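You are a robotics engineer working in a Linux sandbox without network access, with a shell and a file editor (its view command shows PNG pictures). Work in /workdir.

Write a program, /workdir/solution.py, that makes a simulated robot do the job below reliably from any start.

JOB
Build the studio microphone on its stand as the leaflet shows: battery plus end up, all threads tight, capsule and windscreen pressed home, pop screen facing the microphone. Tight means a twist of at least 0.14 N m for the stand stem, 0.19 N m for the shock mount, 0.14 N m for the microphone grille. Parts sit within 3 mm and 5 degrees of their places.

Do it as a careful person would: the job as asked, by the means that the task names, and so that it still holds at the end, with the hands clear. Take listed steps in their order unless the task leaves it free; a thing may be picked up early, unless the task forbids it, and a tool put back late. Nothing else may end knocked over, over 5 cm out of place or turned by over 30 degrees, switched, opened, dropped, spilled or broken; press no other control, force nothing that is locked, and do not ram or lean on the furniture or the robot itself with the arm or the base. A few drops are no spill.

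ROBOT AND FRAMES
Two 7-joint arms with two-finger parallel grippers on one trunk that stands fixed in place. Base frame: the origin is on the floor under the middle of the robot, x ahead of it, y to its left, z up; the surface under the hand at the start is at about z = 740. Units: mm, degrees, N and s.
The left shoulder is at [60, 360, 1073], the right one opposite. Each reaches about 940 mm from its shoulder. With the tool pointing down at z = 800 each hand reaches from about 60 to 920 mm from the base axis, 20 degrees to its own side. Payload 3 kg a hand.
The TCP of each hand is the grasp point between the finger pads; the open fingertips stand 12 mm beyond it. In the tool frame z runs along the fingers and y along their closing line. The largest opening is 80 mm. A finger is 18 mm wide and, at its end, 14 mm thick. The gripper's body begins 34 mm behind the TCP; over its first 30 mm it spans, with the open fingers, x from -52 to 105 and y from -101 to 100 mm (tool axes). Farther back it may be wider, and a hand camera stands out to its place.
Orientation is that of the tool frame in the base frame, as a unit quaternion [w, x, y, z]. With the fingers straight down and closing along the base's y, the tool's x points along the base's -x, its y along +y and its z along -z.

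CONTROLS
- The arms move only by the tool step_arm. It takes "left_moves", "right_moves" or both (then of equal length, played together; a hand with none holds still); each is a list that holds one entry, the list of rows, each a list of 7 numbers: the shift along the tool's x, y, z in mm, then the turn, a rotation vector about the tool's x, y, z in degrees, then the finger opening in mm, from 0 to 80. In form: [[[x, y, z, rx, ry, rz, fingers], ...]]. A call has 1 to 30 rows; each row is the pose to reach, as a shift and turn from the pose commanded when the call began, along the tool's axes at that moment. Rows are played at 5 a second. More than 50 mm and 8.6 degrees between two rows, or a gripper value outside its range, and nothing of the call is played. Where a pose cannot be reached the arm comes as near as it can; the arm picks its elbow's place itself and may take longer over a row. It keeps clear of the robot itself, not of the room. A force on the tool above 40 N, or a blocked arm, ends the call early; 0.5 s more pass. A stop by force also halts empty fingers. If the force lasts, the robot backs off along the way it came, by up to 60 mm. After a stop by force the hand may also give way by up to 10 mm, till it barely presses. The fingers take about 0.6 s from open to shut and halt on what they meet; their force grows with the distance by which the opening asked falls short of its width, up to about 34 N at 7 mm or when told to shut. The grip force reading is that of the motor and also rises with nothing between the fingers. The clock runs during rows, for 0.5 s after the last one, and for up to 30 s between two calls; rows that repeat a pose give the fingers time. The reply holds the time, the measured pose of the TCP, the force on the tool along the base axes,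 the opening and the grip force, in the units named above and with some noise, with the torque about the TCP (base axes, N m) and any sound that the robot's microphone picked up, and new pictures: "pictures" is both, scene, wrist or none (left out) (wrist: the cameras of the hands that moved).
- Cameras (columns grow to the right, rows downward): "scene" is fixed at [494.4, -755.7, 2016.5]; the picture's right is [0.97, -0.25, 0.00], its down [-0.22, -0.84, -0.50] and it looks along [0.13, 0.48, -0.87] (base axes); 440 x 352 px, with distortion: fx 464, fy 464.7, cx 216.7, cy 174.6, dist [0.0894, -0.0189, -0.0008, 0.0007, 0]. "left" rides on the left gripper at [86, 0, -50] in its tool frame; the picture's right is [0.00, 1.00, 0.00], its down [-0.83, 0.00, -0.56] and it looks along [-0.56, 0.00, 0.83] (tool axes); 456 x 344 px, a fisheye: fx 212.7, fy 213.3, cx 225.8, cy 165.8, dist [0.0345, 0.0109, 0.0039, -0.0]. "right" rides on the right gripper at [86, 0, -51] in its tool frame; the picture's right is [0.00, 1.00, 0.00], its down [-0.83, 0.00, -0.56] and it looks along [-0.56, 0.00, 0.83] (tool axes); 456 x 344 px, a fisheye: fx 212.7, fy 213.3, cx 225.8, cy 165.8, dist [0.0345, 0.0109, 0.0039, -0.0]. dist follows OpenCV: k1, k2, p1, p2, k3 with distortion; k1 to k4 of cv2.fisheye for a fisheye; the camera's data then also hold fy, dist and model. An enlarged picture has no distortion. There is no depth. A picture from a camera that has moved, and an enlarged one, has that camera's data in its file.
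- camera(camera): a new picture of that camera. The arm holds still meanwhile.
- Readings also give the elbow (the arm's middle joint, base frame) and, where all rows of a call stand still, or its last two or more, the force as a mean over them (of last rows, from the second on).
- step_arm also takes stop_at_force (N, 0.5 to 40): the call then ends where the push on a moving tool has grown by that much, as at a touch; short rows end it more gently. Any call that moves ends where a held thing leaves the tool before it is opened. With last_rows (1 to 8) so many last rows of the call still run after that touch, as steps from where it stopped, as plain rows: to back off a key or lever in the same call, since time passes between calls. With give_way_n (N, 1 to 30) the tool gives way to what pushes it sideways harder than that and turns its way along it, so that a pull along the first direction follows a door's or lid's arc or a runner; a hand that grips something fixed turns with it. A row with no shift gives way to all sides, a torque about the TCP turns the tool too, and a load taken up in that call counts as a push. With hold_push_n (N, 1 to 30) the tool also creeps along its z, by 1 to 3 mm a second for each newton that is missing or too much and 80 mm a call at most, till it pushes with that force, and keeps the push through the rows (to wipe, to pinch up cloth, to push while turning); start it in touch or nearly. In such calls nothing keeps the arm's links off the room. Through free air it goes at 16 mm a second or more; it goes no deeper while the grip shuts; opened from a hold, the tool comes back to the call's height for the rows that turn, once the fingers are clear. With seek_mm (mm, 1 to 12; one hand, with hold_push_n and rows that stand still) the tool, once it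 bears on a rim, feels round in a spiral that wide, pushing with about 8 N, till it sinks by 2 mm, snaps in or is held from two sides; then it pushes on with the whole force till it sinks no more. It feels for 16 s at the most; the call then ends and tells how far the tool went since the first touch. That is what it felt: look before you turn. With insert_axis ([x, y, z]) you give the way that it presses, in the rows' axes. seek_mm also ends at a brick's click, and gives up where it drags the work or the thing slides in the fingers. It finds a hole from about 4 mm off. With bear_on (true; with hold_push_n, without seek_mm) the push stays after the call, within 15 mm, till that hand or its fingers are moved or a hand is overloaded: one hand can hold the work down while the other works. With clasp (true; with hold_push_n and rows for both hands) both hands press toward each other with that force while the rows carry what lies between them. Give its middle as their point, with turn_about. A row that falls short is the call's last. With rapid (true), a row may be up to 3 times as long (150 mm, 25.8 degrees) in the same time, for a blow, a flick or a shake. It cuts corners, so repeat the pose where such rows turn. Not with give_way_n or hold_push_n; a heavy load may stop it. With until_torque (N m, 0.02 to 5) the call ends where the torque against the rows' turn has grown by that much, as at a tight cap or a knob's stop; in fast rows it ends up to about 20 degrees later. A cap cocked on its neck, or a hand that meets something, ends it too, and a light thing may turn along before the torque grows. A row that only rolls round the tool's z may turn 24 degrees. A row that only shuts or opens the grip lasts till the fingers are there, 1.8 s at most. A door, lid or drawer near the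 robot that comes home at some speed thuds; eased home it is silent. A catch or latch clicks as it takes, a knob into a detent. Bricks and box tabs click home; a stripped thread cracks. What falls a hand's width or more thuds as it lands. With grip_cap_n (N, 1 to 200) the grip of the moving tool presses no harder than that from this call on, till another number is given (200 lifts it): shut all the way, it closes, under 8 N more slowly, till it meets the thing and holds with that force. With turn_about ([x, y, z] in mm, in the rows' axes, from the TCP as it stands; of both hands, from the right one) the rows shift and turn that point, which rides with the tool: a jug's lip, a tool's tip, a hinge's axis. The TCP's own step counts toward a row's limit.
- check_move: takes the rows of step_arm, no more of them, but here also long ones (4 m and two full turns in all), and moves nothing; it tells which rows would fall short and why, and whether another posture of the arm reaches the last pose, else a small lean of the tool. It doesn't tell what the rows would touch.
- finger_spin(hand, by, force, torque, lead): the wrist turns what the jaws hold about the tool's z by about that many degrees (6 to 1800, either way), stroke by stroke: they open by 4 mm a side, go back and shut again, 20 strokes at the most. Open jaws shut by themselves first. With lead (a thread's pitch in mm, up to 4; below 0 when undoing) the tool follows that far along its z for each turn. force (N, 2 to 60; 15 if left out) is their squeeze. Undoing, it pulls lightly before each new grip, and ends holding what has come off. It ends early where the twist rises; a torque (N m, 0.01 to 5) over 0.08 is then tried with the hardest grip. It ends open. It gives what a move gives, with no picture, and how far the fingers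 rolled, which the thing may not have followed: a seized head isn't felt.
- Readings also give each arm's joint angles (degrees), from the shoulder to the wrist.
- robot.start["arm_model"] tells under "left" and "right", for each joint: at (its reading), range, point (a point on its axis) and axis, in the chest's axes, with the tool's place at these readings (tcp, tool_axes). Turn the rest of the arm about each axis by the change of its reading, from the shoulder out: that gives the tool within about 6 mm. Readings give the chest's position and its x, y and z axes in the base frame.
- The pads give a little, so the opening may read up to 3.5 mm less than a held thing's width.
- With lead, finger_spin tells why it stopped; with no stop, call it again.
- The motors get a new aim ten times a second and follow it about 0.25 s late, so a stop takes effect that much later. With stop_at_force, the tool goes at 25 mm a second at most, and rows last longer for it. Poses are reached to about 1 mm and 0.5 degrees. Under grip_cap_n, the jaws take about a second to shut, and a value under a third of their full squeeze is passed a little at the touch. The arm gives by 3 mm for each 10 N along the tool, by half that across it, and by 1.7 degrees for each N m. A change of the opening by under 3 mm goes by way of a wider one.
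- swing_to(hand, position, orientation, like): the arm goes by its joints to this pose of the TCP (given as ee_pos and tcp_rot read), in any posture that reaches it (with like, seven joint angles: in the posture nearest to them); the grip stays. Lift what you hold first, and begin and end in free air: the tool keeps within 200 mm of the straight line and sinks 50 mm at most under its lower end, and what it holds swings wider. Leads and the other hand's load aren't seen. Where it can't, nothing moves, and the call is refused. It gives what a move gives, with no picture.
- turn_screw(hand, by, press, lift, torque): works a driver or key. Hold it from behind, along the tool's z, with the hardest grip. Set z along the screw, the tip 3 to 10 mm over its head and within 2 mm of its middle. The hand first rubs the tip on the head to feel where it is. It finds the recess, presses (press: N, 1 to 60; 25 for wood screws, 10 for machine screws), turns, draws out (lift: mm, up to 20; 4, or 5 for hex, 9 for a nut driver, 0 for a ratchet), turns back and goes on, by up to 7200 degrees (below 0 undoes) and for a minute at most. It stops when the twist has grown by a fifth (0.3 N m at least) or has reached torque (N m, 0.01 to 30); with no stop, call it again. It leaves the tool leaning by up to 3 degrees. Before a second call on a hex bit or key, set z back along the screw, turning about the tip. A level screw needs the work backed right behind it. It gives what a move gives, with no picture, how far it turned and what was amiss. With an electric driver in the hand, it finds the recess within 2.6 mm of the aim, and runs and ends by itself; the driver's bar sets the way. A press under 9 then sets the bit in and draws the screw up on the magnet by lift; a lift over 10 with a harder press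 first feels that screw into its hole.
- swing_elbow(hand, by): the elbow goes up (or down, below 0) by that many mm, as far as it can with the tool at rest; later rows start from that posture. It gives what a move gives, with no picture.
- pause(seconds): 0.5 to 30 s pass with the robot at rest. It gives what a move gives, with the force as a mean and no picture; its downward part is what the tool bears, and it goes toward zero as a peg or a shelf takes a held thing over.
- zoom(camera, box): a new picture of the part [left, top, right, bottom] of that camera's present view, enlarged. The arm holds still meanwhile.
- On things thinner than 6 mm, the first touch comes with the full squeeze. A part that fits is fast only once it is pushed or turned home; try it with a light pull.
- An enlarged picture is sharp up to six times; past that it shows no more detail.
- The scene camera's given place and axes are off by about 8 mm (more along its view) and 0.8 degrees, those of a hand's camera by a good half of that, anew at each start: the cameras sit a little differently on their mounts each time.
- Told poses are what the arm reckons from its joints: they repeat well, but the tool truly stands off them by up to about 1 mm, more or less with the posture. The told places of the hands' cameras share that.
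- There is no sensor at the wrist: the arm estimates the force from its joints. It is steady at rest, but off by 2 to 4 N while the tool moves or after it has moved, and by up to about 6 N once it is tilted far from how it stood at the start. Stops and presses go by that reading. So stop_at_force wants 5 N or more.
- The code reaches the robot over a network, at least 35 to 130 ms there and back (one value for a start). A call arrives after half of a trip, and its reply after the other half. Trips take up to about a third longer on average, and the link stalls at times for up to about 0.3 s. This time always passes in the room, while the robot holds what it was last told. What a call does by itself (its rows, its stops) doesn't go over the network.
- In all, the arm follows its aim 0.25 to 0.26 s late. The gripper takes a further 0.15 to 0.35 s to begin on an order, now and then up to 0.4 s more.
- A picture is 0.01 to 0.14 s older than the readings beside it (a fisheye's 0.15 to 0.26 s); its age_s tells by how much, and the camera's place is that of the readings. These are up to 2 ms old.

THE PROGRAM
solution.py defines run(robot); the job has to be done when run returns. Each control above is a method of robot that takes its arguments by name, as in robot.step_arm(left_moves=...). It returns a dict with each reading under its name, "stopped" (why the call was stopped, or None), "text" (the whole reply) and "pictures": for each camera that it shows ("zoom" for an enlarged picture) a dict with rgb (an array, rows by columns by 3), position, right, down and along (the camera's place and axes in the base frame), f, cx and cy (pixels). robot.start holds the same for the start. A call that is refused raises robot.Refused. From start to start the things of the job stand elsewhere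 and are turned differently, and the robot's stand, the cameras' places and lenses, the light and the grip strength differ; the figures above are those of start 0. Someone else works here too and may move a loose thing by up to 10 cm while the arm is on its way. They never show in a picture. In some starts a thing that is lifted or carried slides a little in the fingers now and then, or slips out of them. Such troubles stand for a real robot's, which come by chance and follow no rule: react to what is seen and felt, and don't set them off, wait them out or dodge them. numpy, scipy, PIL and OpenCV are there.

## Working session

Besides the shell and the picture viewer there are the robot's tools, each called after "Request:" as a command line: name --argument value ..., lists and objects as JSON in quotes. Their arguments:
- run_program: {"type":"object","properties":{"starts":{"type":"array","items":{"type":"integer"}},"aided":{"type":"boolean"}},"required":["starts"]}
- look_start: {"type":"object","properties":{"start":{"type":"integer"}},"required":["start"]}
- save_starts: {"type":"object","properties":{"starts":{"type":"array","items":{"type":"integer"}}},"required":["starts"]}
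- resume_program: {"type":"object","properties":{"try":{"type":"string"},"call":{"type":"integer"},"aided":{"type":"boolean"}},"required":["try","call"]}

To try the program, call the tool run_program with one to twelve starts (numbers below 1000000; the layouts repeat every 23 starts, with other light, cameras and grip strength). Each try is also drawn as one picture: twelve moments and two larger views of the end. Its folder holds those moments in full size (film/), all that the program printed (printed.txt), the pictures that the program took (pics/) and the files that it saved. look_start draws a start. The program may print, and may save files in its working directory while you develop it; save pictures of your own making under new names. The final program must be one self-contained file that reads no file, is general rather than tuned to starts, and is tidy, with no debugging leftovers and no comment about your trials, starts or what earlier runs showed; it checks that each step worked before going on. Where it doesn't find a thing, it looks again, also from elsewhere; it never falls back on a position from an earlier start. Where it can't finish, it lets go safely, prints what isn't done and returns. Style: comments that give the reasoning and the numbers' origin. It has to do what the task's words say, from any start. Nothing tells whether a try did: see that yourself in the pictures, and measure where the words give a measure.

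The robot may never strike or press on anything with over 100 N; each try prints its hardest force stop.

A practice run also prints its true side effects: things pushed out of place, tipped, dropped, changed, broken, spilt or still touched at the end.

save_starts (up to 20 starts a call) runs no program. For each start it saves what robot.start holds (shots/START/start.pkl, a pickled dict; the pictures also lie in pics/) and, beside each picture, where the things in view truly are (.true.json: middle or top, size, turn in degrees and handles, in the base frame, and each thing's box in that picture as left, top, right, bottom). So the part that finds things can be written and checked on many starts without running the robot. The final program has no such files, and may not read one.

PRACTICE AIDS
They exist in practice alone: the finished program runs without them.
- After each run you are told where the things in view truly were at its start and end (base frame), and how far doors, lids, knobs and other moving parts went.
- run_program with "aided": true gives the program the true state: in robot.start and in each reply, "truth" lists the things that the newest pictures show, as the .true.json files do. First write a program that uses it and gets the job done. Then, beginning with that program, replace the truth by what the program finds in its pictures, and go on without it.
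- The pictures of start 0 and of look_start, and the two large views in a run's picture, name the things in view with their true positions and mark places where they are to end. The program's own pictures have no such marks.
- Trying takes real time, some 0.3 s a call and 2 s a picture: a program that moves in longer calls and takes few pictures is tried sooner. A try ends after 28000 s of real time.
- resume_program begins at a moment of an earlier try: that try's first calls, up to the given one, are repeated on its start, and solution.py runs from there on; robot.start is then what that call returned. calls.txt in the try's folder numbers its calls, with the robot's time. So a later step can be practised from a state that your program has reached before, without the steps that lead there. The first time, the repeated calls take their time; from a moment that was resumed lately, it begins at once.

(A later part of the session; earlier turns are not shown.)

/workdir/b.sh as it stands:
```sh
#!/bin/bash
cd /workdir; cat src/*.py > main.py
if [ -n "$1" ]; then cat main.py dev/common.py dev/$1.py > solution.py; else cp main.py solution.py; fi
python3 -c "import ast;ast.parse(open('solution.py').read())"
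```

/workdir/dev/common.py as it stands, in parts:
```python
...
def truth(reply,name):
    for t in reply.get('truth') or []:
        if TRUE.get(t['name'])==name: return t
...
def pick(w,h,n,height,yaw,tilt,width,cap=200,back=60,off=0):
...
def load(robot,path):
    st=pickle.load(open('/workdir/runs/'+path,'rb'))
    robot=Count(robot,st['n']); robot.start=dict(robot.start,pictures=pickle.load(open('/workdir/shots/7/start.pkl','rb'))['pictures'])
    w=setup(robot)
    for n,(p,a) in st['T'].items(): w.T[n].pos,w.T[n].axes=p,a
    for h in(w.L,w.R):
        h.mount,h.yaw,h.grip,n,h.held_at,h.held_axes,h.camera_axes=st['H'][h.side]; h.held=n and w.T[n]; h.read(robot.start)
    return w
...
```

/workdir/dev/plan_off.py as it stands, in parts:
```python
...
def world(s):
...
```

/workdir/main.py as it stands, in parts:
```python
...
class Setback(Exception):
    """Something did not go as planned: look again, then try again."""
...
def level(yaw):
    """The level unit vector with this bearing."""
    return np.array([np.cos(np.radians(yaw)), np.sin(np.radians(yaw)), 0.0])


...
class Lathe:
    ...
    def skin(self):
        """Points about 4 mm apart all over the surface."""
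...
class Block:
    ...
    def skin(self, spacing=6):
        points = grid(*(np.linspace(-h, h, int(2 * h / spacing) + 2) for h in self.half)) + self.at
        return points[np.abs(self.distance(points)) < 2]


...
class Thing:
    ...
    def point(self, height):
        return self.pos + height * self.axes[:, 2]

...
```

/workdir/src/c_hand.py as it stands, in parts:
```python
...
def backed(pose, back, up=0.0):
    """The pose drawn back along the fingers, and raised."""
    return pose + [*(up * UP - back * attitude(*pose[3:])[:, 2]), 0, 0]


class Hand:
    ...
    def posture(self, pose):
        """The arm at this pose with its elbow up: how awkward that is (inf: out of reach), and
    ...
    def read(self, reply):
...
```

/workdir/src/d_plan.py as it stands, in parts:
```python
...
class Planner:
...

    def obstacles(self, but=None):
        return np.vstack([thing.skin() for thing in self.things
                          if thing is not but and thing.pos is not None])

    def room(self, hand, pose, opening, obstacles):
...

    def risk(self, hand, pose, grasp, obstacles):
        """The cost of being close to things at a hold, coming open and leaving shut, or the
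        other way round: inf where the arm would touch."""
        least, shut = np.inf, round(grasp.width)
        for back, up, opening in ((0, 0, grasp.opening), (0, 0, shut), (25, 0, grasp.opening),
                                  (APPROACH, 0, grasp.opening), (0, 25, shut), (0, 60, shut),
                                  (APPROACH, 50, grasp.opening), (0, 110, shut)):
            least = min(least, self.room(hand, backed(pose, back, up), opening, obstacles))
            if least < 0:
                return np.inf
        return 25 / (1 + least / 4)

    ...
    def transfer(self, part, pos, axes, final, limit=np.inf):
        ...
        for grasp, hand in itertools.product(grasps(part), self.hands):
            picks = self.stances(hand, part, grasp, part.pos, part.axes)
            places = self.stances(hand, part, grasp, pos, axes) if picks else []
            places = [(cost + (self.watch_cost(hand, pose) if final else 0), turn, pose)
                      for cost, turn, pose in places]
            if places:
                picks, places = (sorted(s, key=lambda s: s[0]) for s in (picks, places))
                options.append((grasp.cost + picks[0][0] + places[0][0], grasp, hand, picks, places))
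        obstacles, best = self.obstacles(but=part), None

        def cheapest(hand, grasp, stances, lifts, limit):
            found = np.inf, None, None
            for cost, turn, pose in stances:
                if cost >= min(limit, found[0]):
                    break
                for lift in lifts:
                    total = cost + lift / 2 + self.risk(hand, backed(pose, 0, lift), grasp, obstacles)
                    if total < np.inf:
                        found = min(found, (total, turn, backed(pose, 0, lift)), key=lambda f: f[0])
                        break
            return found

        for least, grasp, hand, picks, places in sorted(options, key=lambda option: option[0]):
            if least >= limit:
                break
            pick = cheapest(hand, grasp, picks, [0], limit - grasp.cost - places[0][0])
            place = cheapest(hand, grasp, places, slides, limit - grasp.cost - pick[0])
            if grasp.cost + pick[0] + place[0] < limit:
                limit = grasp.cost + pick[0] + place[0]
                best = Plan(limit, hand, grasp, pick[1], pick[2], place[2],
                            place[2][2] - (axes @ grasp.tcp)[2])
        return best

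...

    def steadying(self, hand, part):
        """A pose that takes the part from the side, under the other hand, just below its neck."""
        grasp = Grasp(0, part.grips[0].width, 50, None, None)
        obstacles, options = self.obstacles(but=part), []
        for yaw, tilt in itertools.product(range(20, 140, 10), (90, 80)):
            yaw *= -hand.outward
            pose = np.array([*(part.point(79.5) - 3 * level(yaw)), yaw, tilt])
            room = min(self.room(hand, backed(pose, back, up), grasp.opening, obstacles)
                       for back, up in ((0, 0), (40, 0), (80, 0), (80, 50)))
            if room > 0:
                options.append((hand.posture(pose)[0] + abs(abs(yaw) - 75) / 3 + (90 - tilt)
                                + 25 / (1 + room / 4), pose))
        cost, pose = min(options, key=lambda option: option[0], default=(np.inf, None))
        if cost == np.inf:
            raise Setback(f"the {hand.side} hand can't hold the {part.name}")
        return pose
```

```bash
cd /workdir && python3 - <<'E'
s=open('src/d_plan.py').read()
s=s.replace('''    def obstacles(self, but=None):
        return np.vstack([thing.skin() for thing in self.things
                          if thing is not but and thing.pos is not None])
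''','''    def obstacles(self, *but):
        return np.vstack([thing.skin() for thing in self.things
                          if thing not in but and thing.pos is not None])
''')
s=s.replace('''    def risk(self, hand, pose, grasp, obstacles):
        """The cost of being close to things at a hold, coming open and leaving shut, or the
        other way round: inf where the arm would touch."""
''','''    def risk(self, hand, pose, grasp, mate, obstacles):
        """The cost of being close to things at a hold, coming open and leaving shut, or the
        other way round: inf where the arm would touch. Being close to the mate costs nothing."""
''')
s=s.replace('''            least = min(least, self.room(hand, backed(pose, back, up), opening, obstacles))
            if least < 0:
''','''            least = min(least, self.room(hand, backed(pose, back, up), opening, obstacles))
            if least < 0 or self.room(hand, backed(pose, back, up), opening, mate) < 0:
''')
s=s.replace("obstacles, best = self.obstacles(but=part), None","around, best = (part.mate.skin(), self.obstacles(part, part.mate)), None")
s=s.replace("self.risk(hand, backed(pose, 0, lift), grasp, obstacles)","self.risk(hand, backed(pose, 0, lift), grasp, *around)")
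s=s.replace("self.obstacles(but=part)","self.obstacles(part)")
s=s.replace('''            place = cheapest(hand, grasp, places, slides''','''            if pick[0] == np.inf:
                continue
            place = cheapest(hand, grasp, places, slides''')
a=s.index("    def steadying(")
s=s[:a]+'''    def steadying(self, hand, body):
        """A level pose that takes the body between the name cube and the ring, camera down."""
        obstacles, options = self.obstacles(body), []
        for yaw in -hand.outward * np.arange(10, 150, 5):
            pose = np.array([*(body.point(79.5) - 3 * level(yaw)), yaw, 90])
            room = min(self.room(hand, backed(pose, back, up), 50, obstacles)
                       for back, up in ((0, 0), (40, 0), (80, 0), (80, 50)))
            if room > 0:
                options.append((hand.posture(pose)[0] + abs(abs(yaw) - 75) / 3 + 25 / (1 + room / 4),
                                pose))
        cost, pose = min(options, key=lambda option: option[0], default=(np.inf, None))
        if cost == np.inf:
            raise Setback(f"the {hand.side} hand can't hold the body")
        return pose


'''
open('src/d_plan.py','w').write(s)
E
./b.sh; export OMP_NUM_THREADS=1; (timeout 570 python3 dev/plan_off.py 0 1 2 3 4 5 6 8 9 10 11 > /tmp/p0.txt 2>&1 & timeout 570 python3 dev/plan_off.py 12 13 14 15 16 17 18 19 20 21 22 > /tmp/p1.txt 2>&1; wait); cat /tmp/p0.txt /tmp/p1.txt | grep -v "t0  place y[-0-9]* t0" | grep -v "arc . \[[^]]*\] $"
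```

```text
== layout 0 [ 740. -125.  740.] []
  name cube    l  67 pick y-63 t12  place y0 t12  tcp [ 0 30] op 14 D820 slide 26 1.3s
     arc r [117. -75.] [740. -97. 897. -85.  90.]
  post         r  63 pick y4 t12  place y90 t12  tcp [ -5 120] op 14 D814  0.4s
== layout 1 [740.  25. 740.] []
  body         l  35 pick y-18 t25  place y-30 t25  tcp [ 0 88] op 14 D857  2.0s
  FAIL name cube no hand can take the name cube where it is [880. 370. 740.] 10.3s
  capsule     RELAY to [ 616. -131.] r  53 pick y83 t-25  place y15 t-25  tcp [ 0 24] op 13 D757  8.3s
     arc l [  71. -121.] [740.  47. 897.  85.  90.]
  post         r  62 pick y11 t12  place y90 t12  tcp [ -5 120] op 14 D778  0.6s
== layout 2 [740.  25. 740.] []
  battery      r  35 pick y21 t12  place y45 t12  tcp [ 0 49] op 13 D816 slide 26 4.1s
     arc l [  71. -121.] [739.  47. 897.  75.  90.]
  post         r  64 pick y32 t12  place y90 t12  tcp [ -5 120] op 14 D722  0.9s
== layout 3 [790.  75. 740.] []
  battery      l  53 pick y-27 t25  place y-45 t25  tcp [ 0 49] op 13 D846 slide 28 7.2s
  capsule      r  43 pick y23 t25  place y45 t25  tcp [ 0 24] op 13 D805  1.8s
  FAIL grille no hand can take the grille where it is [911. 130. 740.] 55.7s
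     arc l [  76. -116.] [790.  97. 897.  85.  90.]
  post         r  66 pick y6 t25  place y90 t25  tcp [  0 120] op 14 D812  0.5s
  FAIL pop screen no hand can take the pop screen where it is [ 839. -297.  771.] 0.7s
== layout 4 [740.  75. 740.] []
  body         r  34 pick y14 t25  place y45 t25  tcp [ 0 88] op 14 D856  2.7s
  battery      r  49 pick y146 t12  place y45 t12  tcp [ 0 49] op 13 D751 slide 26 4.9s
  capsule      l  50 pick y-61 t12  place y-45 t12  tcp [ 0 24] op 13 D818  3.5s
  FAIL the right hand can't hold the body
  post         r  62 pick y16 t12  place y90 t12  tcp [ -5 120] op 14 D665  0.6s
== layout 5 [740. -25. 740.] []
     arc l [  68. -124.] [740.  -3. 897.  85.  90.]
  windscreen   l  24 pick y-10 t12  place y-45 t12  tcp [ 0 38] op 14 D809  2.7s
  post         r  62 pick y-0 t12  place y90 t12  tcp [ -5 120] op 14 D789  0.5s
== layout 6 [740. -25. 740.] []
  battery      r  40 pick y-1 t12  place y45 t12  tcp [ 0 49] op 13 D822 slide 26 5.1s
     arc l [  68. -124.] [739.  -3. 897.  75.  90.]
  post         r  64 pick y31 t12  place y90 t12  tcp [ -5 120] op 14 D732  1.1s
== layout 8 [740. -25. 740.] []
  FAIL capsule no hand can take the capsule where it is [841. -29. 740.] 43.4s
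     arc l [  68. -124.] [740.  -3. 897.  85.  90.]
  post         r  63 pick y10 t12  place y90 t12  tcp [ -5 120] op 14 D751  0.7s
== layout 9 [740.  25. 740.] []
  FAIL battery no hand can take the battery where it is [ 902. -280.  740.] 70.6s
     arc l [  71. -121.] [739.  47. 897.  75.  90.]
  post         r  64 pick y-8 t12  place y90 t12  tcp [ -5 120] op 14 D794  1.0s
== layout 10 [740.  75. 740.] []
  body         r  28 pick y-61 t12  place y45 t12  tcp [ 0 88] op 14 D592  2.1s
  battery      r  47 pick y-34 t12  place y45 t12  tcp [ 0 49] op 13 D820 slide 26 4.1s
  FAIL the right hand can't hold the body
  post         r  63 pick y0 t12  place y90 t12  tcp [ -5 120] op 14 D699  0.8s
== layout 11 [790.  25. 740.] []
  body         r  52 pick y20 t35  place y45 t35  tcp [ 0 88] op 14 D890  2.2s
  capsule      l  29 pick y-29 t12  place y-45 t12  tcp [ 0 24] op 13 D808  2.8s
  FAIL grille no hand can take the grille where it is [897.  80. 740.] 54.5s
  FAIL the right hand can't hold the body
  post         r  63 pick y-1 t12  place y90 t12  tcp [ -5 120] op 14 D698  0.7s
  FAIL pop screen no hand can take the pop screen where it is [ 722. -332.  771.] 0.8s
== layout 12 [790.  25. 740.] []
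  body         r  36 pick y20 t25  place y45 t25  tcp [ 0 88] op 14 D863  1.9s
  battery      r  42 pick y20 t12  place y30 t12  tcp [ 0 49] op 13 D758 slide 26 5.4s
  FAIL the right hand can't hold the body
  post         r  62 pick y10 t12  place y90 t12  tcp [ -5 120] op 14 D693  0.6s
  pop screen   r  67 pick y190 t12  place y-0 t12  tcp [  0 100] op 14 D664  0.2s
== layout 13 [790.  25. 740.] []
  body         r  25 pick y22 t12  place y30 t12  tcp [ 0 88] op 14 D748  2.7s
  name cube    l  53 pick y-40 t12  place y-0 t12  tcp [ 0 30] op 14 D815 slide 26 1.3s
  FAIL the right hand can't hold the body
  post         r  64 pick y-13 t12  place y90 t12  tcp [ -5 120] op 14 D696  0.7s
  pop screen   r  49 pick y-13 t12  place y-0 t12  tcp [  0 100] op 14 D648  0.1s
== layout 14 [790.  25. 740.] []
  body         r  79 pick y4 t35  place y45 t35  tcp [-12  88] op 14 D903  1.7s
  name cube    l  73 pick y-27 t25  place y-90 t25  tcp [ 0 30] op 14 D847 slide 26 0.9s
     arc l [  73. -119.] [789.  47. 897.  75.  90.]
  post         r  62 pick y3 t12  place y90 t12  tcp [ -5 120] op 14 D751  0.6s
  FAIL pop screen no hand can take the pop screen where it is [ 778. -328.  771.] 0.7s
== layout 15 [740. 175. 740.] []
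  capsule      l  44 pick y-56 t12  place y-45 t12  tcp [-5 24] op 13 D834  2.1s
     arc l [  83. -109.] [740. 197. 897.  85.  90.]
  post         r  67 pick y5 t25  place y90 t25  tcp [  0 120] op 14 D853  0.6s
  pop screen   r  52 pick y5 t12  place y-0 t12  tcp [  0 100] op 14 D809  0.2s
== layout 16 [740.  25. 740.] []
  stem         l  22 pick y-20 t12  place y-45 t12  tcp [ 0 30] op 14 D818  1.4s
     arc l [  71. -121.] [740.  47. 897.  85.  90.]
  post         r  63 pick y-8 t12  place y90 t12  tcp [ -5 120] op 14 D737  0.7s
== layout 17 [740.  25. 740.] []
  battery      r  83 pick y-27 t35  place y45 t35  tcp [ 0 49] op 13 D773 slide 28 6.5s
     arc l [  71. -121.] [740.  47. 897.  85.  90.]
  windscreen   r  88 pick y42 t35  place y45 t35  tcp [-9 38] op 14 D890  2.1s
  post         r  62 pick y16 t12  place y90 t12  tcp [ -5 120] op 14 D797  0.6s
== layout 18 [740. -25. 740.] []
  body         r  21 pick y16 t12  place y45 t12  tcp [ 0 88] op 14 D828  3.1s
  FAIL the right hand can't hold the body
  post         r  64 pick y-12 t12  place y90 t12  tcp [ -5 120] op 14 D657  0.5s
== layout 19 [740.  25. 740.] []
  name cube    l  72 pick y13 t12  place y0 t12  tcp [-5 30] op 14 D826 slide 26 2.0s
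  ring        RELAY to [581. -78.] l  52 pick y-160 t-25  place y-30 t-25  tcp [ 0 16] op 14 D827  5.7s
     arc l [  71. -121.] [739.  47. 897.  75.  90.]
  post         r  63 pick y24 t12  place y90 t12  tcp [ -5 120] op 14 D740  0.8s
== layout 20 [740.  75. 740.] []
     arc l [  75. -117.] [739.  97. 897.  80.  90.]
  post         r  63 pick y-9 t12  place y90 t12  tcp [ -5 120] op 14 D737  0.6s
== layout 21 [740.  75. 740.] []
  body         l  23 pick y-57 t12  place y-45 t12  tcp [ 0 88] op 14 D832  3.3s
  battery      r  45 pick y-22 t12  place y45 t12  tcp [ 0 49] op 13 D811 slide 26 3.6s
     arc l [  75. -117.] [739.  97. 897.  75.  90.]
  post         r  62 pick y12 t12  place y90 t12  tcp [ -5 120] op 14 D705  0.7s
== layout 22 [740. -25. 740.] []
  body         r  35 pick y6 t25  place y30 t25  tcp [ 0 88] op 14 D863  2.2s
  battery      l  88 pick y-39 t35  place y-45 t35  tcp [-5 49] op 13 D856 slide 28 9.1s
  FAIL the right hand can't hold the body
  post         r  63 pick y-4 t12  place y90 t12  tcp [ -5 120] op 14 D625  0.7s
```

```bash
cd /workdir && ls runs/024_start7 runs/024_start7/film; python3 - <<'E'
import json
T=json.load(open('/workdir/tmp/truth.json'))
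for s in range(23):
    t=T[str(s)]; g=lambda k:(t[k]['centre'][:2],t[k]['yaw']) if k in t else None
    print(s,g('microphone stand base')[0],'post',g('square post'),'pop',g('pop screen')[0])
print({k:v['centre'] for k,v in T['9'].items()}); print(T['1']['name cube'])
E
```

```text
runs/024_start7:
calls.txt
ck_grille_done.pkl
ck_grille_on.pkl
ck_grille_seated.pkl
film
film.png
fit_001.jpg
fit_002.jpg
fit_003.jpg
fit_004.jpg
fit_005.jpg
log.txt
pics
printed.txt
solution.py

runs/024_start7/film:
00_515s.png
01_544s.png
02_544s.png
03_573s.png
04_573s.png
05_604s.png
06_604s.png
07_636s.png
08_636s.png
09_671s.png
10_671s.png
11_706s.pngTraceback (most recent call last):
  File "<stdin>", line 5, in <module>
TypeError: 'NoneType' object is not subscriptable
```

View /workdir/runs/024_start7/film/05_604s.png

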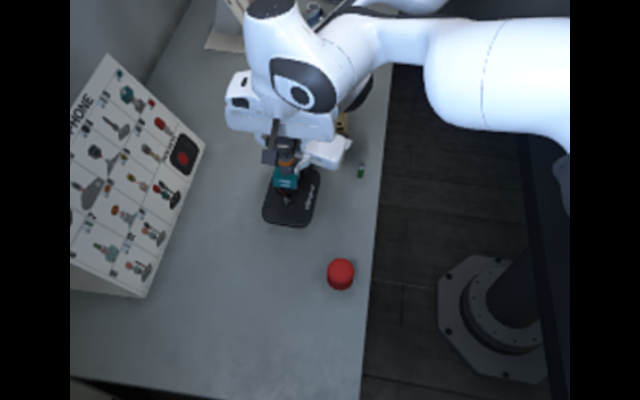

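```bash
cd /workdir && cat > /tmp/l.py <<'E'
__name__='x'
exec(open('/workdir/dev/plan_off.py').read())
ims=[]
for s in range(23):
    P,base,stand,parts=world(s)
    im=np.full((330,640,3),255,np.uint8)
    f=lambda p:(int(320-p[1]*.55),int(320-(p[0]-480)*.6))
    for t in P.things:
        if t.pos is None: continue
        sk=t.skin()
        for p in sk[np.argsort(sk[:,2])]: cv2.circle(im,f(p),1,(int(200-(p[2]-740)*1.3),)*3,-1)
        if t in parts: cv2.putText(im,t.name[:4],f(t.pos+[0,-t.radius-3,0]),0,.45,(0,0,255))
    cv2.putText(im,str(s),(5,25),0,.8,(255,0,0),2); cv2.rectangle(im,(0,0),(639,329),(0,0,0)); ims.append(im)
    print(s,base.pos[:2],stand.pos[:2].round(),round(stand.yaw))
sel=[1,3,8,9,11,4,10,13,22,17,14,7]
cv2.imwrite('/workdir/tmp/m.png',np.vstack([np.hstack([ims[i] for i in sel[k:k+3]]) for k in range(0,12,3)]))
E
python3 /tmp/l.py
```

```text
0 [ 740. -125.] [ 836. -331.] -86
1 [740.  25.] [ 794. -265.] -79
2 [740.  25.] [ 737. -253.] -58
3 [790.  75.] [ 825. -234.] -84
4 [740.  75.] [ 672. -222.] -74
5 [740. -25.] [ 811. -331.] -90
6 [740. -25.] [ 747. -253.] -59
7 [740.  75.] [ 706. -214.] -83
8 [740. -25.] [ 772. -314.] -80
9 [740.  25.] [ 797. -168.] -98
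10 [740.  75.] [ 702. -190.] -90
11 [790.  25.] [ 715. -268.] -91
12 [790.  25.] [ 703. -232.] -80
13 [790.  25.] [ 712. -241.] -103
14 [790.  25.] [ 768. -264.] -87
15 [740. 175.] [812. -37.] -85
16 [740.  25.] [ 756. -274.] -98
17 [740.  25.] [ 804. -213.] -74
18 [740. -25.] [ 679. -282.] -102
19 [740.  25.] [ 744. -203.] -66
20 [740.  75.] [ 748. -210.] -99
21 [740.  75.] [ 714. -225.] -78
22 [740. -25.] [ 642. -265.] -94
```

View /workdir/tmp/m.png

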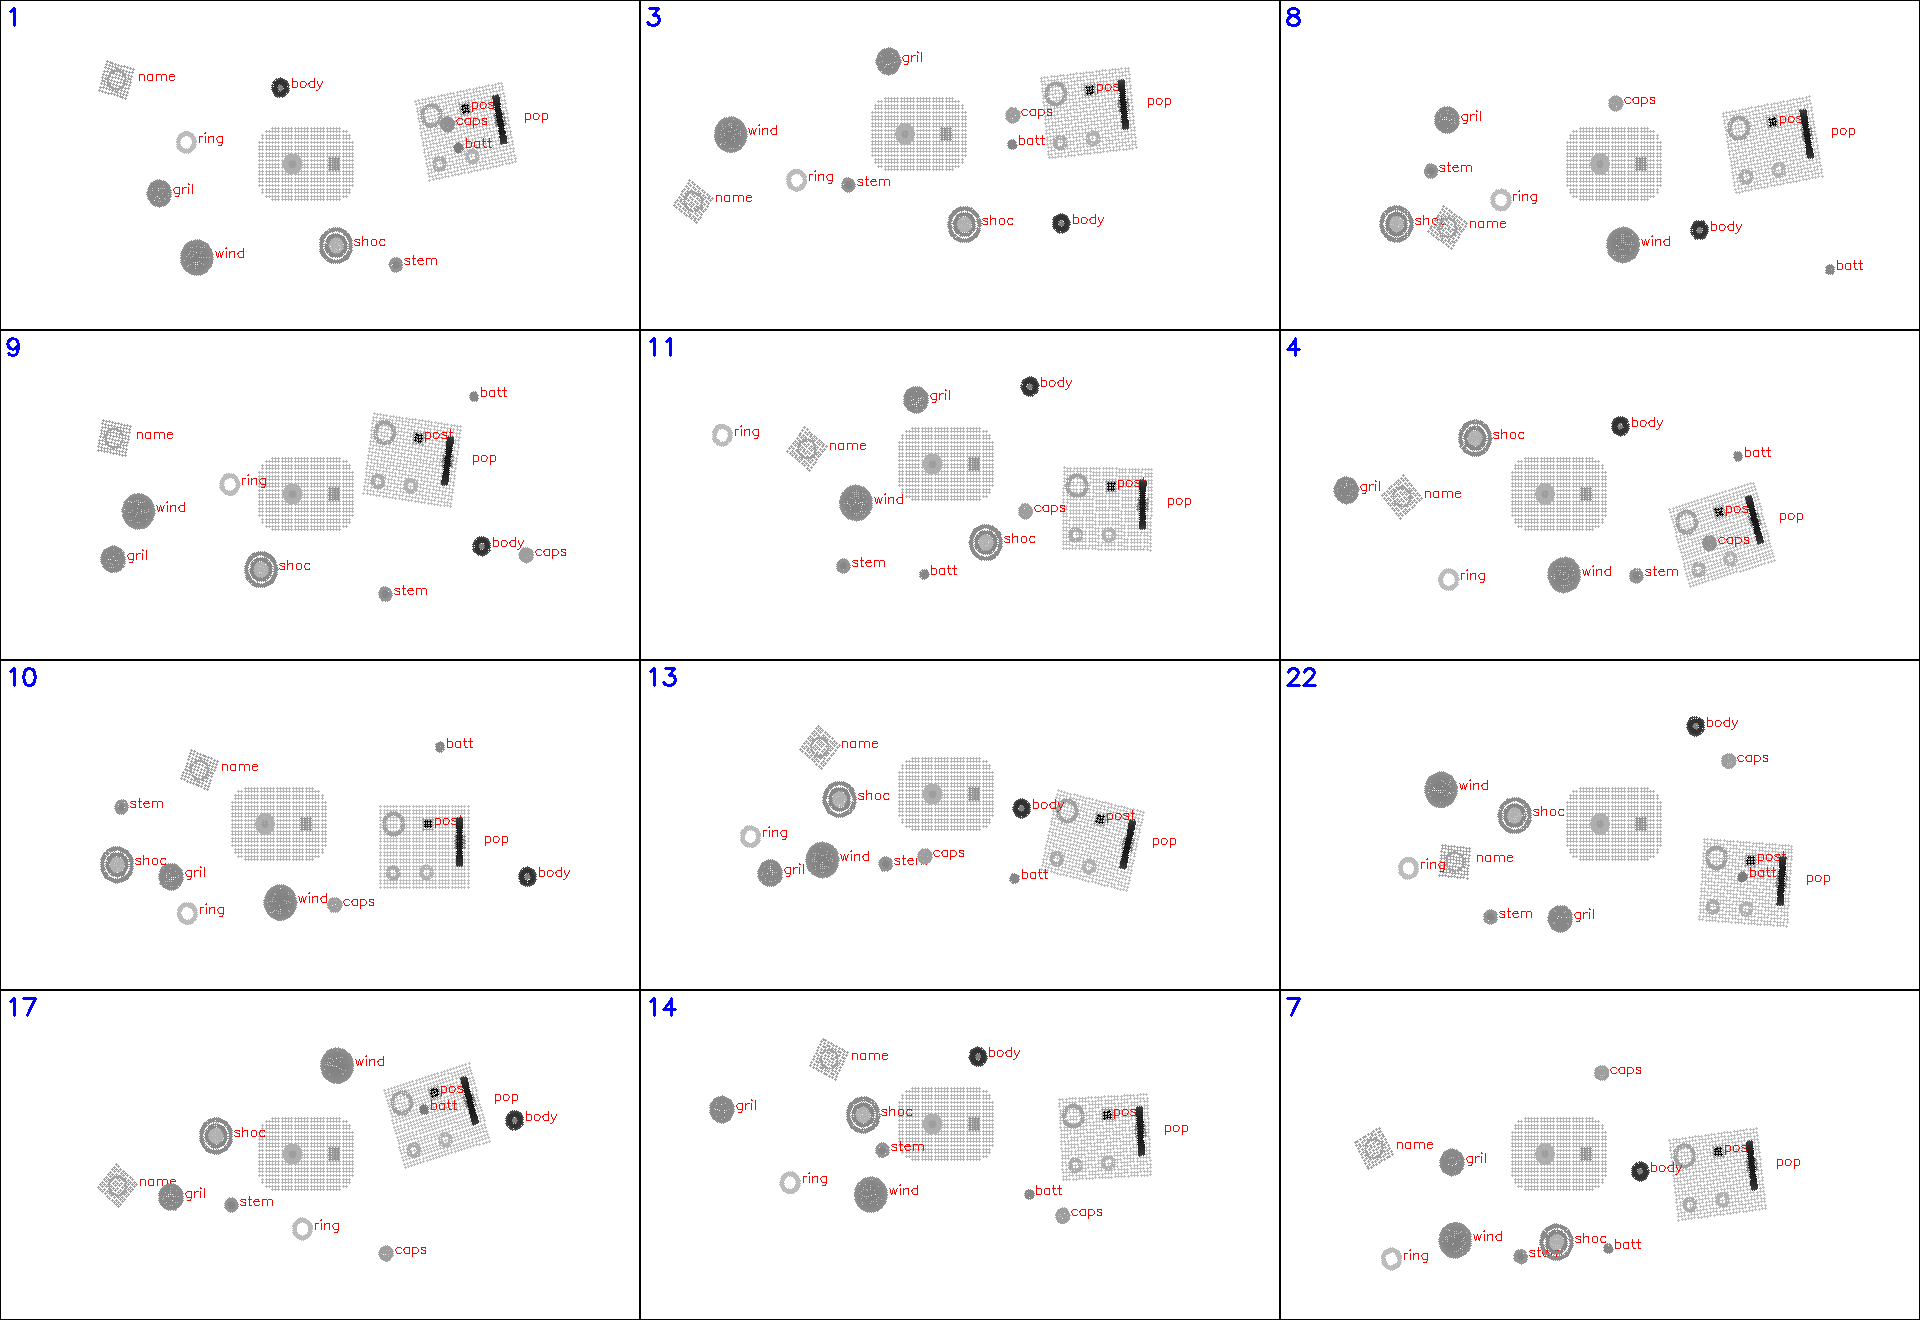

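```bash
cd /workdir && python3 - <<'E'
import cv2,numpy as np,glob
fs=['runs/024_start7/film/06_604s.png','runs/024_start7/film/04_573s.png']+sorted(glob.glob('runs/021_start7/film/*'))[2:6]
ims=[cv2.resize(cv2.imread(f),(640,400)) for f in fs]
sc=[cv2.resize(cv2.imread('shots/%d/pics/000_scene.png'%s),(640,512))[56:456] for s in (2,5,9)]
cv2.imwrite('tmp/m.jpg',np.vstack([np.hstack(ims[:3]),np.hstack(ims[3:]),np.hstack(sc)]))
import pickle;d=pickle.load(open('shots/7/start.pkl','rb')); print(d['arm_model']['right'])
E
```

```text
{'at': [9.91, -9.74, 5.49, 139.84, 1.2, 49.85, 14.58], 'range': [[-164.0, 164.0], [-99.0, 99.0], [-164.0, 164.0], [6.0, 174.0], [-164.0, 164.0], [-33.0, 179.0], [-209.0, 119.0]], 'point': [[60.0, -360.0, 0.0], [60.0, -360.0, 0.0], [7.4, -369.2, 311.4], [85.7, -347.5, 325.3], [420.9, -258.7, 140.9], [420.9, -258.7, 140.9], [506.1, -236.6, 33.9]], 'axis': [[0.0, 0.0, 1.0], [-0.1721, 0.9851, 0.0], [-0.1666, -0.0291, 0.9856], [-0.2643, 0.9643, -0.0162], [0.74, 0.192, -0.6446], [-0.2512, 0.9679, -0.0001], [0.0002, -0.0001, -1.0]], 'slides': [False, False, False, False, False, False, False], 'tcp': [506.1, -236.6, -66.1], 'tool_axes': [[-1.0, 0.0006, -0.0002], [0.0006, 1.0, -0.0001], [0.0002, -0.0001, -1.0]]}
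```

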